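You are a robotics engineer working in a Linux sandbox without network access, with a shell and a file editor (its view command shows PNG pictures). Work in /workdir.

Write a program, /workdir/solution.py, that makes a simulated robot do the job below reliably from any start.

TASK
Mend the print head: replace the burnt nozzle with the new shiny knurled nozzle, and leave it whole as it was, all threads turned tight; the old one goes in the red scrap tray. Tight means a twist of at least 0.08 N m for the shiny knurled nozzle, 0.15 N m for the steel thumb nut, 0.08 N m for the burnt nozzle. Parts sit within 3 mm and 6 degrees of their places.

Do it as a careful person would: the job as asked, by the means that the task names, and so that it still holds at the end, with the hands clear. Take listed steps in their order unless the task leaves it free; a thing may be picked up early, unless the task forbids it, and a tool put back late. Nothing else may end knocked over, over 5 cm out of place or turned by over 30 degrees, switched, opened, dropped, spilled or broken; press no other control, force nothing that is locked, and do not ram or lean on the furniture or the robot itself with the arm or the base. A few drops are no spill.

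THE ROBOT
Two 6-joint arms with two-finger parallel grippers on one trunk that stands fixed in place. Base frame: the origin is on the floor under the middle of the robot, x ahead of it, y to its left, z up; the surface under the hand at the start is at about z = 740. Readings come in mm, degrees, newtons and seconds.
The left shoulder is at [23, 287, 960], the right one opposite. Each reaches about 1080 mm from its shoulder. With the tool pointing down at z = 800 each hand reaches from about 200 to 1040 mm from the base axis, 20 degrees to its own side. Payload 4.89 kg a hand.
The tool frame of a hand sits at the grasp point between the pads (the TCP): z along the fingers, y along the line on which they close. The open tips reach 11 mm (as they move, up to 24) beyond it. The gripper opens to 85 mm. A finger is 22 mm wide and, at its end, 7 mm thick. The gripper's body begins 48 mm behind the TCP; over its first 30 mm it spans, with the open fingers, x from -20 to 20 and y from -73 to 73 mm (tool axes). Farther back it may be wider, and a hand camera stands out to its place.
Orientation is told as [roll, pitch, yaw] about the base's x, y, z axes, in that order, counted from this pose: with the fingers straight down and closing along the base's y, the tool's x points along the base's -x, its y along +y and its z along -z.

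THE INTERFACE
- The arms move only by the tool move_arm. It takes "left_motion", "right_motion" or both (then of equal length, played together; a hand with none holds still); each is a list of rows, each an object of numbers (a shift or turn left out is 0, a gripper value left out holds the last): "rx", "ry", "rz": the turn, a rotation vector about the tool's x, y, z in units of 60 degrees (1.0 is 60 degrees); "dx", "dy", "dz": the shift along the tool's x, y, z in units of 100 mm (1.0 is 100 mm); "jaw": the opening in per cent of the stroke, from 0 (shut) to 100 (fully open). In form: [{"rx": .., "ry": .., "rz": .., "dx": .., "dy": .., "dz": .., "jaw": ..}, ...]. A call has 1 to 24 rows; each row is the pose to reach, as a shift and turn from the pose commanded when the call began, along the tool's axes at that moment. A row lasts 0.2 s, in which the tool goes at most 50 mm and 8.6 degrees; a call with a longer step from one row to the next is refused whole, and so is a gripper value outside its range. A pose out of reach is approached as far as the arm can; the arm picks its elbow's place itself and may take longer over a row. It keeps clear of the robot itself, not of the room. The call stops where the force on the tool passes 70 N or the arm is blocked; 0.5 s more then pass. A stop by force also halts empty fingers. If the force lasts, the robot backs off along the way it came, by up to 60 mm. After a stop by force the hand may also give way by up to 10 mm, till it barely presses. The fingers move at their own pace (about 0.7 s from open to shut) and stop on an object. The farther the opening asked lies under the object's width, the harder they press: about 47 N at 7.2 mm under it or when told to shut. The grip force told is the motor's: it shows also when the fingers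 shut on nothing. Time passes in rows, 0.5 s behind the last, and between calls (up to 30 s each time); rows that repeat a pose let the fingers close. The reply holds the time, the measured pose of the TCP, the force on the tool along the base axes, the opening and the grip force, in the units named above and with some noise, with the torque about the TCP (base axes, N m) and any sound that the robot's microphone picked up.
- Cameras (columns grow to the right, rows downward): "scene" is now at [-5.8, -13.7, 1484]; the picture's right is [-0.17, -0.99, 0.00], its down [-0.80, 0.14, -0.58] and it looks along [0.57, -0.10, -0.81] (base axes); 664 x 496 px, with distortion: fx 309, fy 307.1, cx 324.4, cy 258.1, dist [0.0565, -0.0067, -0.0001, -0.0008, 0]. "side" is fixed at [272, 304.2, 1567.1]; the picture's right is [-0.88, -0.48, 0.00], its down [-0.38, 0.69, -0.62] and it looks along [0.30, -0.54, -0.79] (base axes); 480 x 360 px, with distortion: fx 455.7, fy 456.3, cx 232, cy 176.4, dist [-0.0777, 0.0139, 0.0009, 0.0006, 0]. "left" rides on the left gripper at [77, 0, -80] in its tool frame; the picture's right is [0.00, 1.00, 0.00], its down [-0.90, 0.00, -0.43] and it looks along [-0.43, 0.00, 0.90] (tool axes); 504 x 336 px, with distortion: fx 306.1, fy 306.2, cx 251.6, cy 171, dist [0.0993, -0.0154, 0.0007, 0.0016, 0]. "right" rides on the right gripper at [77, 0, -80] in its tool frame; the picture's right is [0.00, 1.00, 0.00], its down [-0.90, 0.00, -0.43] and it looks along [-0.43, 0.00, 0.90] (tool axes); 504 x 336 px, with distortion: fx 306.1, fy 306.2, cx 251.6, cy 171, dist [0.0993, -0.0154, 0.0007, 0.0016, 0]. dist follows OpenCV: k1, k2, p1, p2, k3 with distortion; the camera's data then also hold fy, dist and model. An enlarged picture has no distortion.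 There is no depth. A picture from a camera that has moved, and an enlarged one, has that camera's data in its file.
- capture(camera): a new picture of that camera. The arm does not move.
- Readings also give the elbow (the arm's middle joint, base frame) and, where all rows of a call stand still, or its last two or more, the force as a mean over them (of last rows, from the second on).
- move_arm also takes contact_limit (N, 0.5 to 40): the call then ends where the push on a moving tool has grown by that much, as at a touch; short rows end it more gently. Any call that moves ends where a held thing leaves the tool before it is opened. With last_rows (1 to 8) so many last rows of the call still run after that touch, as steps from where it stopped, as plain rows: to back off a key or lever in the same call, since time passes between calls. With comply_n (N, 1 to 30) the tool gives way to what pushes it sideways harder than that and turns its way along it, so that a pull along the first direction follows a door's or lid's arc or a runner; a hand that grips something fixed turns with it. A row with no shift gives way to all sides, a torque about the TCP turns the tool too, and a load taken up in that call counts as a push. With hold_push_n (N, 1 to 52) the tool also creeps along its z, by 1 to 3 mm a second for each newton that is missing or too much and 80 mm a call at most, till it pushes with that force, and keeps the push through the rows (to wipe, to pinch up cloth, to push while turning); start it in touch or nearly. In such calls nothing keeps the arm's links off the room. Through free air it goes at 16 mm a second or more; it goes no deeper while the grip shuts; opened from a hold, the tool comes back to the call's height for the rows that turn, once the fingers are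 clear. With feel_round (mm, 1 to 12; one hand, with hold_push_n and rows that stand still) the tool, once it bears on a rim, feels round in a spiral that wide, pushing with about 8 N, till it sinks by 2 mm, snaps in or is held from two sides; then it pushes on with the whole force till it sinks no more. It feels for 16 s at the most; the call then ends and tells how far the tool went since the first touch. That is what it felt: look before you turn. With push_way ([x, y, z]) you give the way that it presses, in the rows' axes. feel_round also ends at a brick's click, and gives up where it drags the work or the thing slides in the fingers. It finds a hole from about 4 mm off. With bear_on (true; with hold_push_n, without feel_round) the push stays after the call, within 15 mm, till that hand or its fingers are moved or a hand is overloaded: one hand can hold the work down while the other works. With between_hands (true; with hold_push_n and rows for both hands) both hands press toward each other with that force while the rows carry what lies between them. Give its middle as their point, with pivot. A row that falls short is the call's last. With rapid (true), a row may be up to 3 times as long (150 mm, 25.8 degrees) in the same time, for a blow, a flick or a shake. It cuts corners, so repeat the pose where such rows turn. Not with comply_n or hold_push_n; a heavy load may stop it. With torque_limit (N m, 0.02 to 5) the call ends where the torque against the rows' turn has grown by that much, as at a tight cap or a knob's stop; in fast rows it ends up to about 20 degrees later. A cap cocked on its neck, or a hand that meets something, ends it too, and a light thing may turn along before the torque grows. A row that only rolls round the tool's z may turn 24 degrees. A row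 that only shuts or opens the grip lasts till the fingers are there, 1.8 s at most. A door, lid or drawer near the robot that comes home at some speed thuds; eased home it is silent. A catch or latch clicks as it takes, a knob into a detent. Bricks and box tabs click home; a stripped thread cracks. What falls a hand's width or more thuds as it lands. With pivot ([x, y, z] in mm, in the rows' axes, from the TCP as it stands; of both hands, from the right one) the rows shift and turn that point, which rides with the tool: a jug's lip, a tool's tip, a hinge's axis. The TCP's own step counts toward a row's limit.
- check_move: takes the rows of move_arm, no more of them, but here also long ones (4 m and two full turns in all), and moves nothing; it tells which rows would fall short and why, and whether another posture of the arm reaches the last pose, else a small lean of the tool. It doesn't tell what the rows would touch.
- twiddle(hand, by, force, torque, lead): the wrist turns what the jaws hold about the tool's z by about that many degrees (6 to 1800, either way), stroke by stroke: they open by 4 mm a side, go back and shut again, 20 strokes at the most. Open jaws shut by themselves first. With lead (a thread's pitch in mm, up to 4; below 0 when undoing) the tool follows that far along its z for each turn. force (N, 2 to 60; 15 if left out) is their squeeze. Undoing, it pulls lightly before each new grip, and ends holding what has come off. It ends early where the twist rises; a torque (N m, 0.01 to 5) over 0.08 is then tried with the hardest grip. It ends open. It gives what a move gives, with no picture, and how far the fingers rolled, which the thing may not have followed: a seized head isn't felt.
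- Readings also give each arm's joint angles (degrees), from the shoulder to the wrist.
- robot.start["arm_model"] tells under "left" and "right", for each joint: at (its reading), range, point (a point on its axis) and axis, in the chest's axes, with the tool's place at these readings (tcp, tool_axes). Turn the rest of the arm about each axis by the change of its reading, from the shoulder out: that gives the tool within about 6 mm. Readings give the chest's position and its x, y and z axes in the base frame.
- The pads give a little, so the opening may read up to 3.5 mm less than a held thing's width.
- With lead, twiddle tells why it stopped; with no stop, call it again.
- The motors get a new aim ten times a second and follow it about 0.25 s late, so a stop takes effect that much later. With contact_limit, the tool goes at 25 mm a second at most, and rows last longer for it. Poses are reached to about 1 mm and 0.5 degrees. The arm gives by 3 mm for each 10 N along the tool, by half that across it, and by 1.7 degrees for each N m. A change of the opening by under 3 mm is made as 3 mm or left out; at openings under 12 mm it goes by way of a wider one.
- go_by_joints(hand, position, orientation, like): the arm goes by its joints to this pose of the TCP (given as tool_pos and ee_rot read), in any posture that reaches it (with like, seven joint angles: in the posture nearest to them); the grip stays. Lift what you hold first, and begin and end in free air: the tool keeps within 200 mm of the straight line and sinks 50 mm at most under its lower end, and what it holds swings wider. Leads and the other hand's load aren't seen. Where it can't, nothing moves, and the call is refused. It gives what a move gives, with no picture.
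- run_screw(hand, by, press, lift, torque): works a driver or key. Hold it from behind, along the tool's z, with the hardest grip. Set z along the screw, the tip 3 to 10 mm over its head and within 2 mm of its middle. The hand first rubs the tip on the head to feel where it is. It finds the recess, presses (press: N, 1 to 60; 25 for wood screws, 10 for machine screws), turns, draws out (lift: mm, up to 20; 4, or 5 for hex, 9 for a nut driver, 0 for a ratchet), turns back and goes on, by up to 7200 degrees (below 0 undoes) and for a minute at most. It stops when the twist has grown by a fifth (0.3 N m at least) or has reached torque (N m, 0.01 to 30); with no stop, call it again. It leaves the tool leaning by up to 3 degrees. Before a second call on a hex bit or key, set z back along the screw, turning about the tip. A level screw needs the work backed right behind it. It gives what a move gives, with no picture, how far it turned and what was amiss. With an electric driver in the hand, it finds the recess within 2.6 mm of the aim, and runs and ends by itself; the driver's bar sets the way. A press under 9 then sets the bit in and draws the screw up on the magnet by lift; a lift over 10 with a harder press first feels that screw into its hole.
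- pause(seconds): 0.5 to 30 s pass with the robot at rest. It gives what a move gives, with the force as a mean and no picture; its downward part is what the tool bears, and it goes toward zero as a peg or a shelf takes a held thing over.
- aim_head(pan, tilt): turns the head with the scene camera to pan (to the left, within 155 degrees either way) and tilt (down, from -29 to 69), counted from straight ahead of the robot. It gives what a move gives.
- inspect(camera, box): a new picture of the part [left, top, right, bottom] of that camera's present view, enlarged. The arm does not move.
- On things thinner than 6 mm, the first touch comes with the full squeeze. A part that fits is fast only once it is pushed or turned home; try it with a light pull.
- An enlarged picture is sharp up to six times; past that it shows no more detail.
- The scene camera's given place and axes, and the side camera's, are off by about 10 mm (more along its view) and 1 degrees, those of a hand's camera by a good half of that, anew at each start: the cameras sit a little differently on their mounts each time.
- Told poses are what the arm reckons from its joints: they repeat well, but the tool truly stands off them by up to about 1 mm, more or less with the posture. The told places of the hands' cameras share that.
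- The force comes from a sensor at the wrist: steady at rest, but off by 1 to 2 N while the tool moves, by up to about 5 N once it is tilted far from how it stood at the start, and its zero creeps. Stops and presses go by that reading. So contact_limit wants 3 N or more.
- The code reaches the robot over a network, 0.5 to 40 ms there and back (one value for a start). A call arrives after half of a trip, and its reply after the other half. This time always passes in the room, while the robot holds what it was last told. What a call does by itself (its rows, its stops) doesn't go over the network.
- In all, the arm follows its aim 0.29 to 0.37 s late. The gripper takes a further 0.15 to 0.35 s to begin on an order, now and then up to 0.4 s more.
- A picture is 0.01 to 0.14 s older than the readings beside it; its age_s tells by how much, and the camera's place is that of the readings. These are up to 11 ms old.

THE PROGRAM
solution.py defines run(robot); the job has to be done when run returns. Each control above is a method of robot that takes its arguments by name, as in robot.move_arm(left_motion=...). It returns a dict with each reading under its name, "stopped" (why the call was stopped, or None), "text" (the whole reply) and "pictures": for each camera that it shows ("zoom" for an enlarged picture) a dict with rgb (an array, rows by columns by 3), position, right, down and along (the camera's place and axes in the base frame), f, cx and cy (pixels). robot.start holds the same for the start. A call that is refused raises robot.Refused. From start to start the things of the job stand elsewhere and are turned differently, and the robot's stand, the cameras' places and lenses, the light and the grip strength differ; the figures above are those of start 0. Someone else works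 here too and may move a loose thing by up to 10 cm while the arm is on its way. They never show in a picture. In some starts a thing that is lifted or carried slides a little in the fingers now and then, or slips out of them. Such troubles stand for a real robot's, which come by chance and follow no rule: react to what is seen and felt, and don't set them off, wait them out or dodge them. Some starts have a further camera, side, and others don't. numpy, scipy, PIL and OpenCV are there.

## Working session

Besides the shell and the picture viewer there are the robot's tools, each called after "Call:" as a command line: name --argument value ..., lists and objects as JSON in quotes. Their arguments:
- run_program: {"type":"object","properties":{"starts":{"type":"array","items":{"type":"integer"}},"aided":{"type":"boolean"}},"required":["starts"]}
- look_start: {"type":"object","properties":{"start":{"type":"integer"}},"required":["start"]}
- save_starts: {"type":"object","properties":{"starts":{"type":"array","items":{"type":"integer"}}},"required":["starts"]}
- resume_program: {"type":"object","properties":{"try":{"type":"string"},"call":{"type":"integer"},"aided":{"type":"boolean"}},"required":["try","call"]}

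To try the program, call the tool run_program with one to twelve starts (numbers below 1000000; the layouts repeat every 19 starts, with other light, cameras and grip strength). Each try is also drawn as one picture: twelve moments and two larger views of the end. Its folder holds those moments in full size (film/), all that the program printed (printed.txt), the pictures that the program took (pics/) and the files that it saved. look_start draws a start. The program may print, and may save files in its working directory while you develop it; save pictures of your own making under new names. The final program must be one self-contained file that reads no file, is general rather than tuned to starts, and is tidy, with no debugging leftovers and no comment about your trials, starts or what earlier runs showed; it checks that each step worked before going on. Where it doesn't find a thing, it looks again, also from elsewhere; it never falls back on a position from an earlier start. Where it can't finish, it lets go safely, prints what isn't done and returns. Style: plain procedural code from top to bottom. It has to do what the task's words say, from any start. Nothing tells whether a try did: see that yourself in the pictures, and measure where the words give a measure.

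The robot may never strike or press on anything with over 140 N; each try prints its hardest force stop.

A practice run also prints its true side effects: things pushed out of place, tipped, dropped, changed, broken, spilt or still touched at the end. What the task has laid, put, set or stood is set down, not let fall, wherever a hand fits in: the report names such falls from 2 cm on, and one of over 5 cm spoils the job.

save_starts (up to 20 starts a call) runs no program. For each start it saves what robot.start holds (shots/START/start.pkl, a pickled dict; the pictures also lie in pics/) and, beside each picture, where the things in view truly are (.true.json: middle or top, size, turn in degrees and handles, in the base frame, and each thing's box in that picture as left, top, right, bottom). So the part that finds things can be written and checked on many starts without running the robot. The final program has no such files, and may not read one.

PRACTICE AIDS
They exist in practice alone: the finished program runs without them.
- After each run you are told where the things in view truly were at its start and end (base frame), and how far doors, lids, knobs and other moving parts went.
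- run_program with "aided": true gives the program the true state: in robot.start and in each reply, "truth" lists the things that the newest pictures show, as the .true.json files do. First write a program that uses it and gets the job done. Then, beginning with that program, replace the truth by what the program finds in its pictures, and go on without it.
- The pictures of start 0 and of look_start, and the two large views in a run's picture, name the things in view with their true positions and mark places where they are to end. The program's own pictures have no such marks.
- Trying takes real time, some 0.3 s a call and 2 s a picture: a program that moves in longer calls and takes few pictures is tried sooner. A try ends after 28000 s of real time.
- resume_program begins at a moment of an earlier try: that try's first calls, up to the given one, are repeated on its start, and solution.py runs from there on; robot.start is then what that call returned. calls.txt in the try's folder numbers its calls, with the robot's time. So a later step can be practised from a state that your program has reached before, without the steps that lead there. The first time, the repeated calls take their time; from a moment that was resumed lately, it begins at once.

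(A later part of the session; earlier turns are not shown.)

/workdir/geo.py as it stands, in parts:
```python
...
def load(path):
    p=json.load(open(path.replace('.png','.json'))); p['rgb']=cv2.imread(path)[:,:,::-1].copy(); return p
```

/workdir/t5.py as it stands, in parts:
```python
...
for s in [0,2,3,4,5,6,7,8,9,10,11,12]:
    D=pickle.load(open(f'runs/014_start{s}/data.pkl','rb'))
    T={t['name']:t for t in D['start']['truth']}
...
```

View /workdir/m.png

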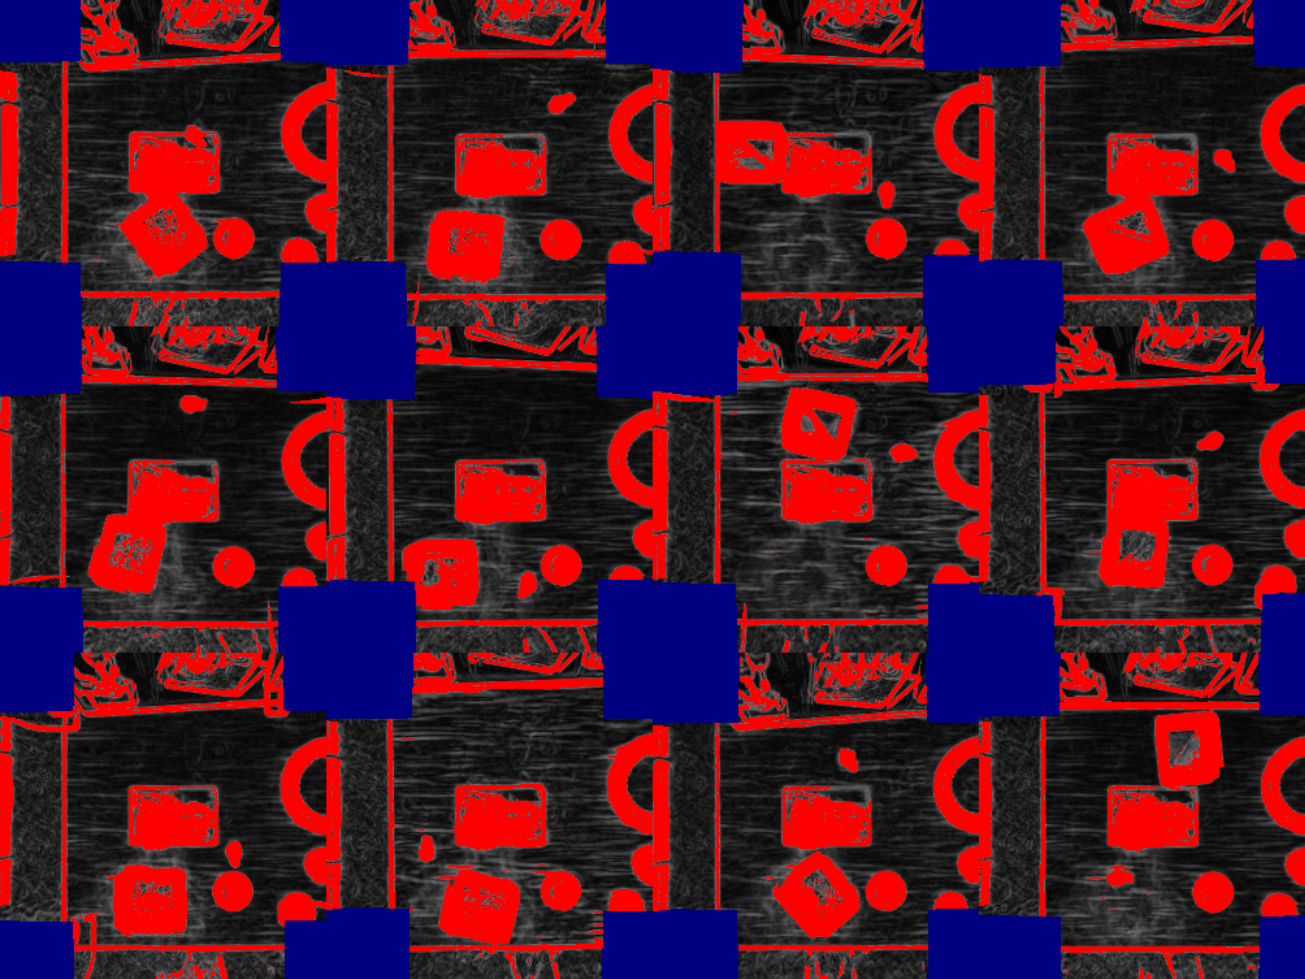

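```bash
cd /workdir; mkdir -p src; cat > src/a1.py <<'E'
import pickle
from types import SimpleNamespace
import cv2
import numpy as np
from scipy import ndimage
from scipy.spatial.transform import Rotation
np.set_printoptions(precision=2,suppress=True,linewidth=170)
S = SimpleNamespace()
DOWN = np.diag([-1., 1., -1.])
UP = np.array([0., 0., 1.])
class Trouble(Exception): pass
def log(*a): print('[%d %.0f]'%(S.calls,S.now['time_s']),*a)
def act(name, **args):
    S.calls+=1
    if S.calls>700: raise Trouble('too many calls')
    reply = getattr(S.robot, name)(**args)
    if 'left_tool_pos' in reply: S.now = reply
    for t in reply.get('truth') or []: S.truth[t['name']]=t
    S.trace.append((name,{k:(v if 'motion' not in k else (len(v),v[-1])) for k,v in args.items()},reply['text'],reply.get('truth')))
    ex=[l for l in reply['text'].split('\n') if not l.startswith(('left_','right_','chest','head pan','time_s','left joints','right joints'))]
    if name not in('inspect','capture','check_move') and ex: log('   ',name,' | '.join(ex)[:300],'F',S.now['left_contact_force'],'M',S.now['left_moment'],'w',width(),'z',tcp()[2])
    return reply
def axes(angles): return Rotation.from_euler('ZXY', angles, degrees=True).as_matrix() @ DOWN
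def tcp(): return np.array(S.now['left_tool_pos'])
def tool_axes(): return Rotation.from_euler('xyz', S.now['left_ee_rot'], degrees=True).as_matrix() @ DOWN
def width(): return S.now['left_gripper_width']
def near(angle, middle): return middle + (angle - middle + 180) % 360 - 180
def heading(v): return np.degrees(np.arctan2(v[1], v[0]))
def way(a): return np.array([np.cos(np.radians(a)), np.sin(np.radians(a)), 0.])
def free_yaw(yaw, place):
    middle = heading(place - S.shoulder)
    return np.clip(near(yaw, middle), middle - 170, middle + 170)
def reach(w): return np.interp(w, [22, 28, 35, 45, 60, 85], [23.9, 23.4, 22.8, 21.4, 18.6, 10.5])
def resync(yaw=None):
    angles = Rotation.from_matrix(tool_axes() @ DOWN).as_euler('ZXY', degrees=True)
    angles[0] = near(angles[0], S.angles[0] if yaw is None else yaw)
    S.aim, S.angles = tcp(), angles
def row_to(place, angles, jaw=None):
    base = axes(S.angles)
    turn = Rotation.from_matrix(base.T @ axes(angles)).as_rotvec(degrees=True)
    row = dict(zip(('dx','dy','dz','rx','ry','rz'), map(float, np.r_[(place - S.aim) @ base / 100, turn / 60])))
    if jaw is not None: row['jaw'] = float(np.clip(jaw / 0.85, 0, 100))
    return row
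def go(place, angles=None, jaw=None, step=40, hold=0, **options):
    start = np.r_[S.aim, S.angles]
    change = np.r_[place, S.angles if angles is None else angles] - start
    count = int(max(np.linalg.norm(change[:3]) / step, np.linalg.norm(change[3:]) / 8)) + 1
    path = [start + change * min(1, (i + 1) / count) for i in range(count + hold)]
    for first in range(0, len(path), 21):
        part = path[first:first + 21]
        reply = act('move_arm', left_motion=[row_to(p[:3], p[3:], jaw) for p in part], **options)
        S.aim, S.angles = part[-1][:3].copy(), part[-1][3:].copy()
        S.acc.append((S.calls,change,S.aim.copy(),S.angles.copy(),tcp(),tool_axes(),reply['stopped'],S.now['left_contact_force']))
        if reply['stopped'] or 'out of reach' in reply['text']:
            resync()
            if not reply['stopped']: raise Trouble('out of reach')
            break
    return reply
def fly(place, angles=None, **options):
    before = S.aim.copy()
    reply = go(np.array(place, float), angles, hold=1, **options)
    if reply['stopped']: return reply
    along = (S.aim - before) / max(np.linalg.norm(S.aim - before), 1e-6)
    miss = tcp() - S.aim
    S.aim = S.aim + miss - along * np.clip(miss @ along, -1., 0.2)
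    got = Rotation.from_matrix(tool_axes() @ DOWN).as_euler('ZXY', degrees=True)
    off = near(got - S.angles, 0)
    S.angles = S.angles + off - np.clip(off, -0.4, 0.4)
    return reply
def jaws(opening, **options):
    return act('move_arm', left_motion=[{'jaw': float(np.clip(opening / 0.85, 0, 100))}], **options)
def travel(place, yaw, z=None, lean=0, **options):
    z = S.table + 160 if z is None else z
    if S.aim[2] < min(z, S.table + 160) - 3: fly([S.aim[0], S.aim[1], min(z, S.table + 160)])
    return fly([place[0], place[1], z], [free_yaw(yaw, place), 0, lean], **options)
def lower(z, limit=4, step=1.5):
    return go(np.array([S.aim[0], S.aim[1], z]), step=step, contact_limit=limit)
def keep(tag,pic):
    p={k:v for k,v in pic.items() if k!='rgb'}; p['png']=cv2.imencode('.png',pic['rgb'])[1]
    S.shots.append(dict(tag=tag,pic=p,tcp=tcp(),R=tool_axes(),w=width(),truth=dict(S.truth),call=S.calls))
def shot(tag): keep(tag,act('capture',camera='left')['pictures']['left'])
def zoom(tag,point,half):
    d=(np.array(point)-tcp())@tool_axes()-S.mount[0]; d=S.mount[1]@d; c=S.lens
    u=np.array([c['cx'],c['cy']])+c['f']*d[:2]/d[2]; hw=max(28,half*c['f']/d[2])
    box=[int(max(0,u[0]-1.5*hw)),int(max(0,u[1]-hw)),int(min(504,u[0]+1.5*hw)),int(min(336,u[1]+hw))]
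    keep(tag,act('inspect',camera='left',box=box)['pictures']['zoom'])
def T(name):
    t=S.truth[name]; return np.array(t['centre'],float),t['yaw'],t['tilt']
def inhand(tag,name,half,off=(0,0,0)):
    zoom(tag,tcp()+tool_axes()@(np.array([0,0,18.])+off),half)
    c,y,t=T(name); log(tag,name,'in tool',(c-tcp())@tool_axes(),'yaw',y,'tilt',t,'w',width(),'gf',S.now['left_finger_force'])
def twist(**args):
    reply = act('twiddle', hand='left', **args)
    joints = S.now['left_joint angles']
    resync(joints[6] - joints[0])
    return reply
NUT,DUCT,SOCK,OLD,NEW='steel thumb nut','cooling duct','silicone sock','burnt nozzle','shiny knurled nozzle'
PART={NUT:dict(w=22.1,open=32,bite=7.5,seat=79,high=15,r=12),DUCT:dict(w=40,open=54,bite=6,seat=74,high=21,r=21),SOCK:dict(w=25.9,open=42,bite=8,seat=78,high=25,r=16),
      OLD:dict(w=14.7,open=26,bite=16,seat=74,high=33,r=8),NEW:dict(w=14.7,open=26,bite=16,seat=74,high=33,r=8)}
A=np.arange(-260,261,2.); GX,GY=np.meshgrid(A,A,indexing='ij')
def height_map(skip=None):
    H=np.zeros(GX.shape); X,Y=GX+S.head[0],GY+S.head[1]
    H[(GX<-203)|(GY>168)]=10
    H=np.maximum(H,np.clip((GX-160)*3.5,0,250))
    H[(abs(GX)<41)&(GY<38)&(GY>-84)]=6
    for n,t in S.truth.items():
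        if n==skip or 'centre' not in t or 'size' not in t: continue
        c=t['centre']; a=np.radians(t['yaw']); u=(X-c[0])*np.cos(a)+(Y-c[1])*np.sin(a); v=-(X-c[0])*np.sin(a)+(Y-c[1])*np.cos(a)
        s=t['size']
        if n in(NEW,OLD): m=u*u+v*v<17**2; top=c[2]+8
        else: m=(abs(u)<s[0]/2+1)&(abs(v)<s[1]/2+1); top=c[2]+s[2]/2
        if c[2]<860: H[m]=np.maximum(H[m],top-S.table)
    H[np.hypot(GX,GY)<29]=107
    m=(abs(GX)<14)&(GY<0)&(GY>-67); H[m]=np.maximum(H[m],94)
    return H
def obstacles(H,place):
    m=(H>0)&(np.hypot(GX+S.head[0]-place[0],GY+S.head[1]-place[1])<190); m[1::2]=False; m[:,1::2]=False
    P=np.c_[GX[m]+S.head[0],GY[m]+S.head[1],H[m]]
    P=np.vstack([P[P[:,2]>d]-d*UP for d in range(0,120,15)])
    return P+S.table*UP
def clearance(points, place, angles, opening):
    q = (points - place) @ axes(angles)
    h = opening / 2
    gap = np.inf
    for x0, x1, y, z0, z1 in [(-11,11,h+8,5,24),(-13,13,h+15,-4,5),(-14,14,h+22,-13,-4),(-20,20,h+32,-32,-13),(-20,20,67,-82,-32),(-45,45,45,-300,-82),(20,102,25,-110,-58)]:
        d = np.abs(q - [(x0+x1)/2,0,(z0+z1)/2]) - [(x1-x0)/2,y,(z1-z0)/2]
        gap = min(gap, (np.linalg.norm(d.clip(0), axis=1) + d.max(1).clip(None, 0)).min())
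    return gap
def free_spot(name):
    H=height_map(name); room=ndimage.distance_transform_edt(H==0)*2; far=np.hypot(GX,GY+20)
    best=None
    for yaw in range(-180,180,30):
        r=room
        if name==DUCT: r=np.minimum(room,ndimage.shift(room,way(yaw)[:2]*27,order=0)+8)
        out=-(way(yaw)[0]*GX+way(yaw)[1]*GY)/np.maximum(np.hypot(GX,GY),1)
        score=np.minimum(r,50)-0.05*far+4*out-0.01*abs(free_yaw(yaw,S.head)-S.angles[0])-100*(np.hypot(GX,GY)<90)
        k=np.unravel_index(score.argmax(),score.shape)
        p=np.array([GX[k],GY[k],0])+S.head
        c=clearance(obstacles(H,p),p+30*UP,[yaw,0,0],54)
        sc=score[k]+min(c,15)
        if best is None or sc>best[0]: best=(sc,p,yaw,r[k],c)
    log('spot',name,best[1]-S.head,best[2:])
    return best[1],best[2]
def grip_z(name,foot): return foot+PART[name]['bite']+reach(PART[name]['w'])
def set_down(name,place,yaw,foot):
    travel(place,yaw)
    inhand('carried',name,*((42,(27,0,0)) if name==DUCT else (20,)))
    z=grip_z(name,foot)
    fly([place[0],place[1],z+10])
    lower(z-5); log('landed',tcp()[2]-z)
    inhand('landed',name,*((42,(27,0,0)) if name==DUCT else (20,)))
    jaws(PART[name]['open'])
    travel(place,yaw)
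    S.yaw[name]=yaw
    zoom('table '+name,place+10*UP,55 if name==DUCT else 28); log('set',name,T(name)[0]-place,T(name)[1:])
def over(name,place,yaw,foot):
    travel(place,yaw,jaw=PART[name]['open'])
    z=grip_z(name,foot)
    fly([place[0],place[1],z+PART[name]['high']+4-PART[name]['bite']])
    r=go(np.array([place[0],place[1],z]),step=5,contact_limit=8,hold=1)
    log('over',name,tcp()-[place[0],place[1],z])
def unscrew(name,place):
    over(name,place,heading(S.head-S.shoulder),S.table+PART[name]['seat'])
    for _ in range(8):
        r=twist(by=-1800,force=20,lead=-1)
        if 'come off' in (r['stopped'] or ''): break
    else: raise Trouble('not off')
    inhand('off',name,20)
    jaws(0)
    inhand('off hard',name,20)
    S.lift=(T(name)[0][2]-PART[name]['high']/2)
def screw(name,place,torque):
    for _ in range(8):
        r=twist(by=1800,force=15,lead=1,torque=torque)
        zoom('screwed',place+90*UP,25); log(T(name)[0]-S.head,tcp()-place)
        if r['stopped']: break
    jaws(0); m=[]
    for i in range(5):
        go(S.aim,S.angles-[4,0,0],hold=2); m.append(S.now['left_moment'][2])
    log('proof',m,S.now['left_finger_force'],width(),T(name))
    jaws(PART[name]['open'])
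def pick(name):
    c,y,t=T(name); yaw=S.yaw[name]
    for _ in range(3):
        travel(c,yaw,jaw=PART[name]['open']); shot('before '+name); zoom('table '+name,c,55 if name==DUCT else 28)
        c2,y,t=T(name)
        if np.linalg.norm(c2-c)<3: break
        log('MOVED',name,c2-c); c=c2
    log('pick',name,c2-S.head,y,t)
    c=c2
    if name==DUCT:
        yaw=S.duct_yaw+y; c=c+way(yaw)*S.duct_off
    over(name,c,yaw,S.table)
    jaws(0)
    inhand('gripped',name,*((42,(27,0,0)) if name==DUCT else (20,)))
def nozzle_grasp(c,az):
    pts=obstacles(height_map(NEW),c); pts=pts[pts[:,2]>c[2]]; best=None
    for flip in (0,180):
        for dev in (0,-15,15,-30,30):
            for lean in (0,-20,20,-35,35,-50,50,-60,60):
                a=np.radians(abs(lean)); d=6.3/(np.cos(a)+np.sin(a))
                ang=np.array([free_yaw(az+flip+dev,c),0,lean])
                p=c-axes(ang)@[(11-d)*(1 if lean<0 else -1),0,23.9-d]
                gap=clearance(pts,p,ang,27)
                sc=min(gap,10)-0.06*abs(lean)-0.12*abs(dev)-5*(flip+abs(dev)+abs(lean)>0)
                if best is None or sc>best[0]: best=(sc,p,ang,gap,flip+abs(dev)+abs(lean)==0)
    log('grasp',best); return best
def job():
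    act('move_arm',right_motion=[dict(dx=float(-(400-S.now['right_tool_pos'][0])/100*f),dy=float((-560-S.now['right_tool_pos'][1])/100*f),dz=float(-(1100-S.now['right_tool_pos'][2])/100*f)) for f in np.linspace(0,1,13)[1:]])
    keep('scene',act('capture',camera='scene')['pictures']['scene'])
    S.table=740.; S.head=T(SOCK)[0]; S.head[2]=740; S.stud=T(NUT)[0]; S.stud[2]=740; mid=(S.head+S.stud)/2
    az=heading(mid-S.shoulder)
    for yaw in (135,45,-45,-135):
        travel(mid,az+yaw,z=990); shot('high'); zoom('high zoom',mid+95*UP,48)
    for yaw in (-135,-45,45,135):
        travel(mid,az+yaw,z=885); zoom('low zoom',mid+95*UP,45)
    travel(S.stud,az,jaw=0); fly(S.stud+(94+24+6)*UP); lower(740+94+24-6,step=1); log('touch',tcp(),S.now['left_contact_force'])
    act('move_arm',left_motion=[{}]*3); log('touch',tcp(),S.now['left_contact_force'])
    fly(S.aim+20*UP)
    unscrew(NUT,S.stud)
    set_down(NUT,*free_spot(NUT),740)
    yaw=heading(S.head-S.stud); c,y,t=T(DUCT); S.duct_yaw=yaw-y; S.duct_off=np.linalg.norm((c-S.head)[:2])
    travel(S.head,yaw); zoom('head nonut',mid+85*UP,45)
    over(DUCT,S.head,yaw,740+74); jaws(0); inhand('seated',DUCT,42,(27,0,0))
    go(S.aim+40*UP,step=5)
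    set_down(DUCT,*free_spot(DUCT),740)
    travel(S.head,az); zoom('head noduct',mid+85*UP,45)
    over(SOCK,S.head,az,740+78); jaws(0); inhand('seated',SOCK,20)
    go(S.aim+36*UP,step=3); resync()
    inhand('off',SOCK,20)
    set_down(SOCK,*free_spot(SOCK),740)
    travel(S.head,az); zoom('head nosock',mid+85*UP,45)
    unscrew(OLD,S.head)
    go(S.aim+16*UP,step=4)
    tray=[n for n in S.truth if 'tray' in n][0]
    c,y,t=T(tray); travel(c,S.angles[0]); shot('tray'); c2,y,t=T(tray); log('tray',c2-c,c2-S.head,y); c=c2
    pts=obstacles(height_map(OLD),c); pts=pts[pts[:,2]>770]
    yaw=max(range(-180,180,30),key=lambda a:min(30,clearance(pts,c+30*UP,[a,0,0],26))-0.01*abs(near(a-S.angles[0],0)))
    c[2]=740; set_down(OLD,c,yaw,744); shot('tray')
    for attempt in range(4):
        c,y,t=T(NEW); travel(c,S.angles[0],jaw=27); shot('before '+NEW); zoom('table '+NEW,c,28)
        c2,y,t=T(NEW); log('new',c2-c,c2-S.head,y,t); c=c2-2.5*way(y)
        _,p,ang,gap,plain=nozzle_grasp(c,y)
        travel(c,ang[0]); zoom('table '+NEW,c,28)
        if np.linalg.norm(T(NEW)[0]-c2)>2: log('MOVED'); continue
        back=p-axes(ang)[:,2]*40
        travel(back,ang[0],lean=ang[2],z=905); fly(back); zoom('near '+NEW,c,25); log(T(NEW)[0]-c2)
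        r=go(p,step=5,hold=1,contact_limit=6); log('at',tcp()-p)
        jaws(0); inhand('gripped',NEW,22,(-8,0,0))
        go(S.aim+10*UP,step=5); fly(S.aim-axes(ang)[:,2]*30)
        fly([S.aim[0],S.aim[1],905]); inhand('lifted',NEW,22,(-8,0,0))
        if plain and 12<width()<16: break
        if width()<12: continue
        spot,_=free_spot(NEW); out=heading(spot-S.head)+(180 if ang[2]<0 else 0)
        travel(spot,out,lean=ang[2],z=905); fly([spot[0],spot[1],p[2]+8]); lower(p[2]-10); jaws(27); fly(S.aim-axes(S.angles)[:,2]*40); fly([S.aim[0],S.aim[1],905]); shot('replaced')
    ang=np.array([60.,0,90]); R=axes(ang)
    travel(S.head,60,z=920)
    p=S.head+88*UP-R@[-24,0,17.6]
    fly(p+50*UP,ang); fly(p+12*UP)
    inhand('level',NEW,24,(-12,0,0)); shot('level')
    c,y,t=T(NEW); p[:2]+=(S.head-c)[:2]; log('shift',(S.head-c)[:2])
    fly(p+6*UP); lower(p[2]-14,limit=5); log('inserted',tcp()[2]-p[2],T(NEW))
    inhand('inserted',NEW,24,(-12,0,0))
    jaws(30); fly(S.aim+50*UP); fly(S.head+180*UP,[60,0,0])
    travel(S.head,az); zoom('head new',mid+85*UP,45); log(T(NEW))
    over(NEW,S.head,az,740+78); screw(NEW,S.head,0.12)
    travel(S.head,az); zoom('head newtight',mid+85*UP,45); log(T(NEW))
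    pick(SOCK); travel(S.head,az); inhand('carried',SOCK,20)
    p=S.head+(S.head*0+tcp()-T(SOCK)[0])*[1,1,0]; p[2]=grip_z(SOCK,740+78)
    fly(p+32*UP); inhand('above',SOCK,20); lower(p[2]-8,limit=25,step=2); log('sock',tcp()-p,T(SOCK))
    inhand('pushed',SOCK,20)
    jaws(42); fly(S.head+(103+24+8)*UP); jaws(10); lower(740+103+24-15,limit=30); log('pressed',tcp()[2]-24,S.now['left_contact_force'],T(SOCK))
    travel(S.head,az,jaw=42); zoom('head sock',mid+85*UP,45); log(T(SOCK))
    pick(DUCT); travel(S.head,yaw0:=heading(S.head-S.stud)); inhand('carried',DUCT,42,(27,0,0))
    c,y,t=T(DUCT); have=y+S.duct_yaw; ring=c+way(have)*S.duct_off; log('duct',ring-tcp(),near(have-yaw0,0))
    p=S.head+(tcp()-ring)*[1,1,0]; p[2]=grip_z(DUCT,740+74)
    fly(p+36*UP,S.angles-[near(have-yaw0,0),0,0]); inhand('above',DUCT,42,(27,0,0)); lower(p[2]-5,limit=6,step=2); log('duct',tcp()-p,T(DUCT))
    inhand('seated',DUCT,42,(27,0,0))
    jaws(54); travel(S.head,yaw0); zoom('head duct',mid+85*UP,45); log(T(DUCT))
    pick(NUT); travel(S.stud,az); inhand('carried',NUT,20)
    p=S.stud+(tcp()-T(NUT)[0])*[1,1,0]; p[2]=grip_z(NUT,740+79)
    fly(p+16*UP); inhand('above',NUT,20); lower(p[2]-2,limit=4); log('nut',tcp()-p,T(NUT))
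    screw(NUT,S.stud,0.22)
    travel(mid,az,jaw=60); zoom('head done',mid+85*UP,45); fly(S.aim+80*UP)
def run(robot):
    S.robot=robot; S.now=robot.start; S.calls=0; S.truth={t['name']:t for t in robot.start['truth']}; S.trace=[]; S.shots=[]; S.acc=[]; S.yaw={}
    S.shoulder=np.array([23.,287,960]); S.angles=np.zeros(3); resync()
    p=robot.start['pictures']['left']; S.lens={k:v for k,v in p.items() if k!='rgb'}
    S.mount=((np.array(p['position'])-tcp())@tool_axes(),np.array([p['right'],p['down'],p['along']])@tool_axes())
    try: job()
    except Exception as e:
        import traceback; traceback.print_exc(); print('FAILED',e)
    pickle.dump(dict(shots=S.shots,trace=S.trace,acc=S.acc,truth0=robot.start['truth']),open('data.pkl','wb'))
    print('\n'*30)
E
cp src/a1.py solution.py; python -c "
import pickle; D=pickle.load(open('shots/0/start.pkl','rb')); print(D.keys()); print(D['arm_model']['left'])"; python - <<'E'
import pickle
D=pickle.load(open('/workdir/runs/014_start0/data.pkl','rb'))
for t in D['start']['truth']: print(t)
E
```

```text
dict_keys(['stopped', 'text', 'time_s', 'left_tool_pos', 'left_ee_rot', 'left_contact_force', 'left_moment', 'left_gripper_width', 'left_finger_force', 'left_joint angles', 'left_elbow', 'right_tool_pos', 'right_ee_rot', 'right_contact_force', 'right_moment', 'right_gripper_width', 'right_finger_force', 'right_joint angles', 'right_elbow', 'chest position', 'chest axes', 'head pan, tilt', 'pictures', 'arm_model'])
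{'at': [15.42, 12.92, 0.01, 79.68, 92.65, 90.0, 15.42], 'range': [[-170.0, 170.0], [-95.0, 112.0], [0.0, 0.0], [2.0, 164.0], [-66.0, 273.0], [-170.0, 170.0], [-175.0, 175.0]], 'point': [[60.0, 420.0, 0.0], [23.3, 287.0, 0.0], [23.3, 287.0, 0.0], [149.8, 388.0, 414.2], [527.3, 283.8, 396.4], [493.5, 161.4, 396.4], [589.9, 134.8, 296.5]], 'axis': [[0.0, 0.0, -1.0], [0.2659, 0.964, 0.0], [0.0, 0.0, 0.0], [0.2659, 0.964, 0.0], [-0.2659, -0.964, 0.0], [0.964, -0.2659, 0.0007], [-0.0007, 0.0003, 1.0]], 'slides': [False, False, False, False, False, False, False], 'tcp': [590.0, 134.8, 154.4], 'tool_axes': [[-1.0, 0.0001, -0.0007], [0.0001, 1.0, -0.0003], [0.0007, -0.0003, -1.0]]}
{'name': 'cooling duct', 'centre': [565.0, -60.0, 824.0], 'size': [85.0, 40.0, 21.0], 'yaw': -90.0, 'tilt': 0, 'foot_top_z': [814.0, 835.0]}
{'name': 'shiny knurled nozzle', 'centre': [604.0, -88.0, 753.0], 'size': [15.0, 15.0, 33.0], 'yaw': -50.0, 'tilt': 90, 'foot_top_z': [745.0, 762.0]}
{'name': 'silicone sock', 'centre': [565.0, -37.0, 831.0], 'size': [30.0, 30.0, 25.0], 'yaw': -90.0, 'tilt': 0, 'foot_top_z': [818.0, 843.0]}
{'name': 'steel thumb nut', 'centre': [565.0, -91.0, 826.0], 'size': [22.0, 22.0, 15.0], 'yaw': -90.0, 'tilt': 0, 'foot_top_z': [819.0, 834.0]}
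{'name': 'burnt nozzle', 'centre': [565.0, -37.0, 831.0], 'size': [15.0, 15.0, 33.0], 'yaw': -90.0, 'tilt': 0, 'foot_top_z': [814.0, 847.0]}
{'name': 'red scrap tray', 'top': [463.0, -44.0, 744.0], 'size': [76.0, 66.0], 'yaw': 38.0}
{'name': 'sun gear', 'centre': [492.0, -280.0, 776.0], 'size': [41.0, 41.0, 72.0], 'yaw': -90.0, 'tilt': 0, 'foot_top_z': [740.0, 812.0]}
{'name': 'hand crank', 'centre': [490.0, -377.0, 757.0], 'size': [71.0, 26.0, 33.0], 'yaw': -94.0, 'tilt': 0, 'foot_top_z': [740.0, 773.0]}
{'name': 'ring gear', 'centre': [610.0, -290.0, 746.0], 'size': [132.0, 132.0, 12.0], 'yaw': -90.0, 'tilt': 0, 'foot_top_z': [740.0, 752.0]}
{'name': 'planet gear', 'centre': [423.0, -395.0, 751.0], 'size': [41.0, 41.0, 23.0], 'yaw': -68.0, 'tilt': 0, 'foot_top_z': [740.0, 763.0]}
{'name': 'planet gear', 'centre': [423.0, -320.0, 751.0], 'size': [41.0, 41.0, 23.0], 'yaw': -79.0, 'tilt': 0, 'foot_top_z': [740.0, 763.0]}
{'name': 'gearbox base', 'centre': [605.0, -476.0, 769.0], 'size': [174.0, 146.0, 58.0], 'yaw': -90.0, 'tilt': 0, 'foot_top_z': [740.0, 798.0]}
{'name': 'planet gear', 'centre': [423.0, -245.0, 751.0], 'size': [41.0, 41.0, 23.0], 'yaw': -90.0, 'tilt': 0, 'foot_top_z': [740.0, 763.0]}
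{'name': 'shaft cap', 'centre': [490.0, -550.0, 747.0], 'size': [20.0, 20.0, 14.0], 'yaw': 90.0, 'tilt': 0, 'foot_top_z': [740.0, 754.0]}
{'name': 'nozzle stand', 'centre': [450.0, -145.0, 752.0], 'size': [48.0, 48.0, 24.0], 'yaw': -90.0, 'tilt': 0, 'foot_top_z': [740.0, 764.0]}
{'name': 'skate bearing', 'centre': [420.0, -579.0, 755.0], 'size': [22.0, 22.0, 7.0], 'yaw': -90.0, 'tilt': 0, 'foot_top_z': [752.0, 759.0]}
```

```bash
cd /workdir; cat > v2.py <<'E'
from geo import *
ims=[]
for s in [0,2,3,4,5,6,7,8,9,10,11,12]:
    D=pickle.load(open(f'runs/014_start{s}/data.pkl','rb'))
    for v in D['views'][8:]:
        im=np.zeros((336,504,3),np.uint8); r=v[1]['rgb']; im[:r.shape[0],:r.shape[1]]=r
        im=im[20:316,110:394].copy(); cv2.putText(im,'%d yaw %d'%(s,v[4]['shiny knurled nozzle']['yaw']),(3,14),0,0.5,(255,0,255),1); ims.append(im)
M=np.vstack([np.hstack(ims[i:i+6]) for i in range(0,24,6)])
cv2.imwrite('m.png',M[:,:,::-1])
E
python v2.py
```

```text
(no output)
```

View /workdir/m.png

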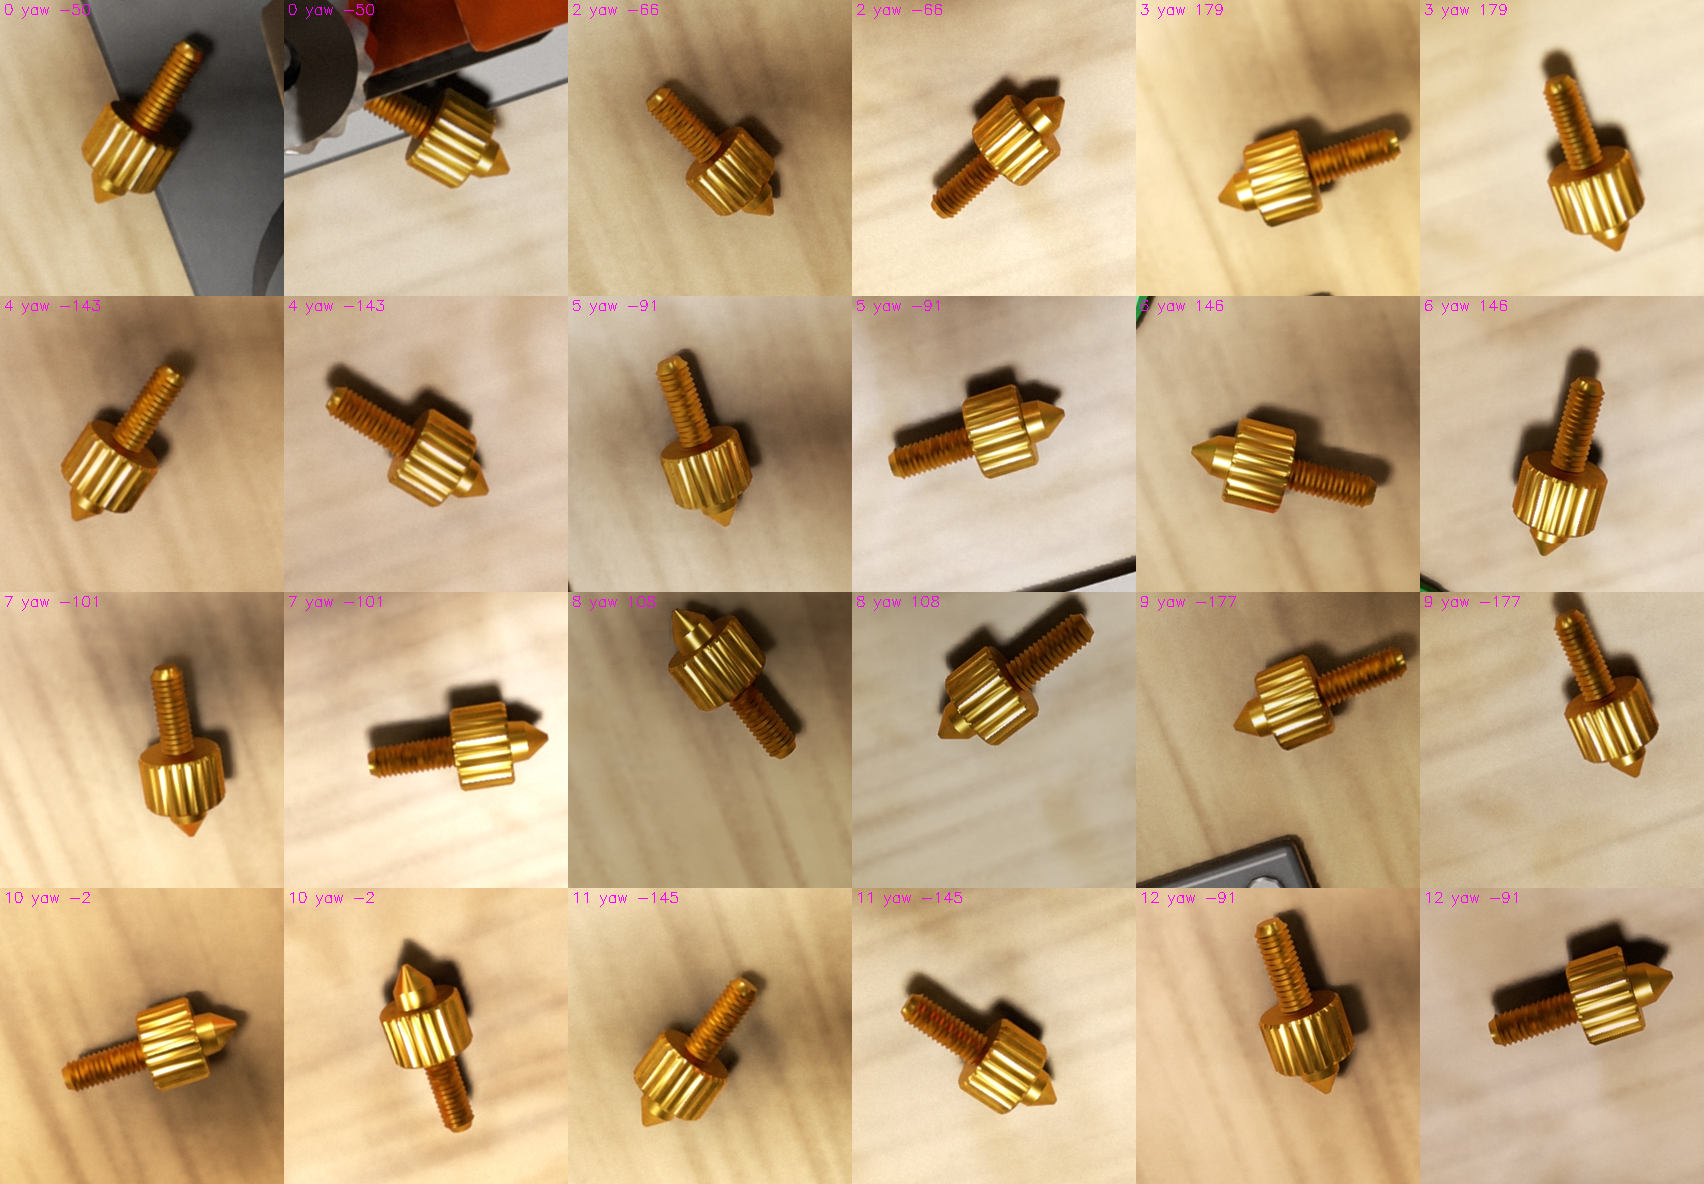

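```bash
cd /workdir; cat > src/fit.py <<'E'
import cv2, numpy as np, pickle
from types import SimpleNamespace
from scipy import ndimage
from scipy.optimize import least_squares
from scipy.spatial.transform import Rotation
np.set_printoptions(precision=2,suppress=True,linewidth=170)
S = SimpleNamespace(camera_error=np.zeros(6))
UP = np.array([0., 0., 1.])

def turned(degrees):
    return Rotation.from_rotvec(degrees, degrees=True).as_matrix()
def way(a): return np.array([np.cos(np.radians(a)), np.sin(np.radians(a)), 0.])
def heading(v): return np.degrees(np.arctan2(v[1], v[0]))

def camera_of(picture, error=None):
    error = S.camera_error if error is None else error
    frame = np.array([picture['right'], picture['down'], picture['along']], float)
    return picture['position'] + error[:3] @ frame, turned(error[3:]) @ frame

def project(picture, points, error=None):
    eye, frame = camera_of(picture, error)
    seen = (points - eye) @ frame.T
    x, y = seen[..., 0] / seen[..., 2], seen[..., 1] / seen[..., 2]
    k1, k2, p1, p2, k3 = picture.get('dist', np.zeros(5))
    r2 = np.minimum(x * x + y * y, 3)
    gain = 1 + r2 * (k1 + r2 * (k2 + r2 * k3))
    u = x * gain + 2 * p1 * x * y + p2 * (r2 + 2 * x * x)
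    v = y * gain + p1 * (r2 + 2 * y * y) + 2 * p2 * x * y
    return np.stack([picture['cx'] + picture['f'] * u, picture['cy'] + picture.get('fy', picture['f']) * v], -1)

def on_level(picture, pixel, z, error=None):
    eye, frame = camera_of(picture, error)
    lens = np.array([[picture['f'], 0, picture['cx']], [0, picture.get('fy', picture['f']), picture['cy']], [0, 0, 1.]])
    flat = cv2.undistortPoints(np.array([[pixel]], float), lens, np.array(picture.get('dist', np.zeros(5)), float))
    ray = np.append(flat.ravel(), 1) @ frame
    return eye + ray * (z - eye[2]) / ray[2]

def tones(rgb, blur):
    level = np.log(cv2.GaussianBlur(rgb.astype(np.float32), (0, 0), blur) + 12)
    return np.dstack([level[..., 0] - level[..., 1], level[..., 2] - level[..., 1], level[..., 1]])

def circle(radius, z, x=0.):
    turn = np.arange(40) * np.pi / 20
    return np.c_[x + radius * np.cos(turn), radius * np.sin(turn), np.full(40, z)]

def lathe(*profile):
    return [np.vstack([circle(*a), circle(*b)]) for a, b in zip(profile, profile[1:]) if b[1] > a[1]]

def outline(picture, shape, pose):
    place, frame = pose
    facing = (camera_of(picture)[0] - place) @ frame[:, 2] > 0
    loops = []
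    for piece in shape.solids + (shape.rims if facing else []):
        pixels = project(picture, place + piece @ frame.T)
        order = cv2.convexHull(pixels.astype(np.float32), returnPoints=False).ravel()
        side = np.roll(pixels[order], -1, 0) - pixels[order]
        normal = side[:, ::-1] * [1, -1] / np.linalg.norm(side, axis=1, keepdims=True).clip(1e-9)
        loops.append((piece[order], pixels[order], normal))
    points, normals = [], []
    for i, (corners, pixels, normal) in enumerate(loops):
        side = np.roll(corners, -1, 0) - corners
        run = np.r_[0, np.cumsum(np.linalg.norm(side, axis=1))]
        at = np.interp(np.arange(0.3, run[-1], shape.pitch), run, np.arange(len(run)))
        edge = at.astype(int)
        spots = corners[edge] + side[edge] * (at - edge)[:, None]
        seen = project(picture, place + spots @ frame.T)
        free = np.ones(len(spots), bool)
        for j, (_, other, outward) in enumerate(loops[:len(shape.solids)]):
            if j != i and i < len(shape.solids):
                free &= ((seen + 1.5 * normal[edge]) @ outward.T - (other * outward).sum(1)).max(1) > 0
        points.append(spots[free])
        normals.append(normal[edge][free])
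    return np.vstack(points), np.vstack(normals)

def slopes(picture, shape, scale, blur):
    """Colour gradient per mm; scale is pixels per mm."""
    tone = tones(picture['rgb'], max(0.7, blur * scale)) * np.float32(shape.weights)
    return np.dstack(np.gradient(tone, axis=(1, 0))) * scale

def across(gradient, normals):
    return np.linalg.norm(gradient[..., :3] * normals[..., :1] + gradient[..., 3:] * normals[..., 1:], axis=-1)

def pixels_per_mm(picture, place):
    eye, frame = camera_of(picture)
    return picture['f'] / ((place - eye) @ frame[2])

def search(picture, shape, poses, span):
    """Best of the poses, each slid level by up to span mm."""
    scale = pixels_per_mm(picture, poses[0][0])
    shrink = min(1., 2.2 / scale)
    gradient = cv2.resize(slopes(picture, shape, scale, 0.45), None, fx=shrink, fy=shrink, interpolation=cv2.INTER_AREA)
    wide = int(span * scale * shrink) + 1
    answers = []
    for turn in range(12):
        along, other = across(gradient, way(15 * turn)[:2]), across(gradient, way(15 * turn + 90)[:2])
        answers.append(np.pad((along - other).clip(0) / (along + 0.12), 2 * wide + 1))
    best = (0, poses[0])
    for place, frame in poses:
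        points, normals = outline(picture, shape, (place, frame))
        pixels = np.rint((project(picture, place + points @ frame.T) + 0.5) * shrink - 0.5).astype(int) + wide + 1
        total = np.zeros((2 * wide + 1, 2 * wide + 1), np.float32)
        for (u, v), normal in zip(pixels, normals):
            window = answers[round(heading(normal) / 15) % 12][max(v, 0):v + 2 * wide + 1, max(u, 0):u + 2 * wide + 1]
            if window.shape == total.shape:
                total += window / len(points)
        row, column = np.unravel_index(total.argmax(), total.shape)
        if total.max() > best[0]:
            pixel = project(picture, place) + (np.array([column, row]) - wide) / shrink
            best = (total.max(), (on_level(picture, pixel, place[2]), frame))
    return best

def edges(picture, shape, pose, span):
    """For each outline point: where the nearest strong edge lies along its normal, and how clear it is."""
    scale = pixels_per_mm(picture, pose[0])
    points, normals = outline(picture, shape, pose)
    pixels = project(picture, pose[0] + points @ pose[1].T)
    steps = np.linspace(-span, span, 41)
    probes = (pixels[:, None] + normals[:, None] * steps[:, None] * scale).astype(np.float32)
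    gradient = slopes(picture, shape, scale, 0.18)
    gradient = np.dstack([cv2.remap(gradient[..., k], probes[..., 0], probes[..., 1], cv2.INTER_LINEAR) for k in range(6)])
    strength = across(gradient, normals[:, None])
    clear = (strength - across(gradient, normals[:, None, ::-1] * [1, -1])).clip(0) / (strength + 0.2)
    peak = (strength >= np.roll(strength, 1, 1)) & (strength >= np.roll(strength, -1, 1))
    peak[:, [0, -1]] = False
    merit = peak * clear * strength ** 0.3 * np.exp(-0.5 * (steps / span) ** 2)
    each, best = np.arange(len(points)), merit.argmax(1)
    return points, normals / scale, probes[each, best], clear[each, best] * peak[each, best]

def moved(pose, change):
    return pose[0] + change[:3], turned(change[3:]) @ pose[1]

def refine(pictures, shape, pose, freedom, spans=(2., 1.2, 0.7)):
    """freedom: rows of likely shifts and turns"""
    amount = np.zeros(len(freedom))
    for span in spans:
        found = [edges(picture, shape, moved(pose, amount @ freedom), span) for picture in pictures]
        def misses(amount):
            place, frame = moved(pose, amount @ freedom)
            return np.concatenate([((project(picture, place + points @ frame.T) - pixels) * normals).sum(1) for picture, (points, normals, pixels, _) in zip(pictures, found)])
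        clear = np.concatenate([f[3] for f in found])
        amount = least_squares(lambda a: np.r_[misses(a) * clear / (0.25 * span), 0.3*a], amount, loss='cauchy').x
    return np.mean(clear * (np.abs(misses(amount)) < 0.45)), moved(pose, amount @ freedom)

NOZZLE = SimpleNamespace(solids=lathe((2.1, -19), (2.9, -18), (2.9, -5), (7.2, -5), (7.2, 5), (3.6, 5), (3.6, 8.5), (0.6, 14)), rims=[], pitch=0.8, weights=(1, 1, 0.25))
def lying(azimuth):
    return np.c_[UP, np.cross(-way(azimuth), UP), -way(azimuth)]
def draw(picture,shape,pose,im=None,col=(0,255,0)):
    im=picture['rgb'].copy() if im is None else im
    p,n=outline(picture,shape,pose)
    for u in project(picture,pose[0]+p@pose[1].T): cv2.circle(im,tuple(int(x) for x in np.rint(u*16)),14,col,-1,cv2.LINE_AA,4)
    return im
E
cat > t6.py <<'E'
import sys,time; sys.path.insert(0,'src')
from fit import *
cal=pickle.load(open('cal0.pkl','rb')); ims=[]
for s in [0,2,3,4,5,6,7,8,9,10,11,12]:
    D=pickle.load(open(f'runs/014_start{s}/data.pkl','rb')); S.camera_error=cal[s][0]
    for v in D['views'][8:]:
        t=v[4]['shiny knurled nozzle']; c=np.array(t['centre']); t0=time.time()
        g=np.r_[c[:2]+[4,-3],747.4]
        sc,pose=search(v[1],NOZZLE,[(g,lying(a)) for a in range(0,360,10)],15)
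        q,pose=refine([v[1]],NOZZLE,pose,np.diag([5,5,0,0,0,10.])[[0,1,5]])
        az=heading(-pose[1][:,2])
        print(s,'%.2f %.2f'%(sc,q),pose[0]+2.5*way(az)-c,'%.1f'%az,t['yaw'],'%.1f'%(time.time()-t0))
        im=np.zeros((336,504,3),np.uint8); r=draw(v[1],NOZZLE,pose); im[:r.shape[0],:r.shape[1]]=r
        ims.append(im[20:316,110:394])
M=np.vstack([np.hstack(ims[i:i+6]) for i in range(0,24,6)])
cv2.imwrite('m.png',M[:,:,::-1])
E
python t6.py
```

```text
Traceback (most recent call last):
  File "/workdir/t6.py", line 9, in <module>
    sc,pose=search(v[1],NOZZLE,[(g,lying(a)) for a in range(0,360,10)],15)
            ~~~~~~^^^^^^^^^^^^^^^^^^^^^^^^^^^^^^^^^^^^^^^^^^^^^^^^^^^^^^^^
  File "/workdir/src/fit.py", line 91, in search
    gradient = cv2.resize(slopes(picture, shape, scale, 0.45), None, fx=shrink, fy=shrink, interpolation=cv2.INTER_AREA)
cv2.error: OpenCV(4.12.0) /io/opencv/modules/imgproc/src/resize.cpp:4045: error: (-215:Assertion failed) func != 0 && cn <= 4 in function 'resize'
```

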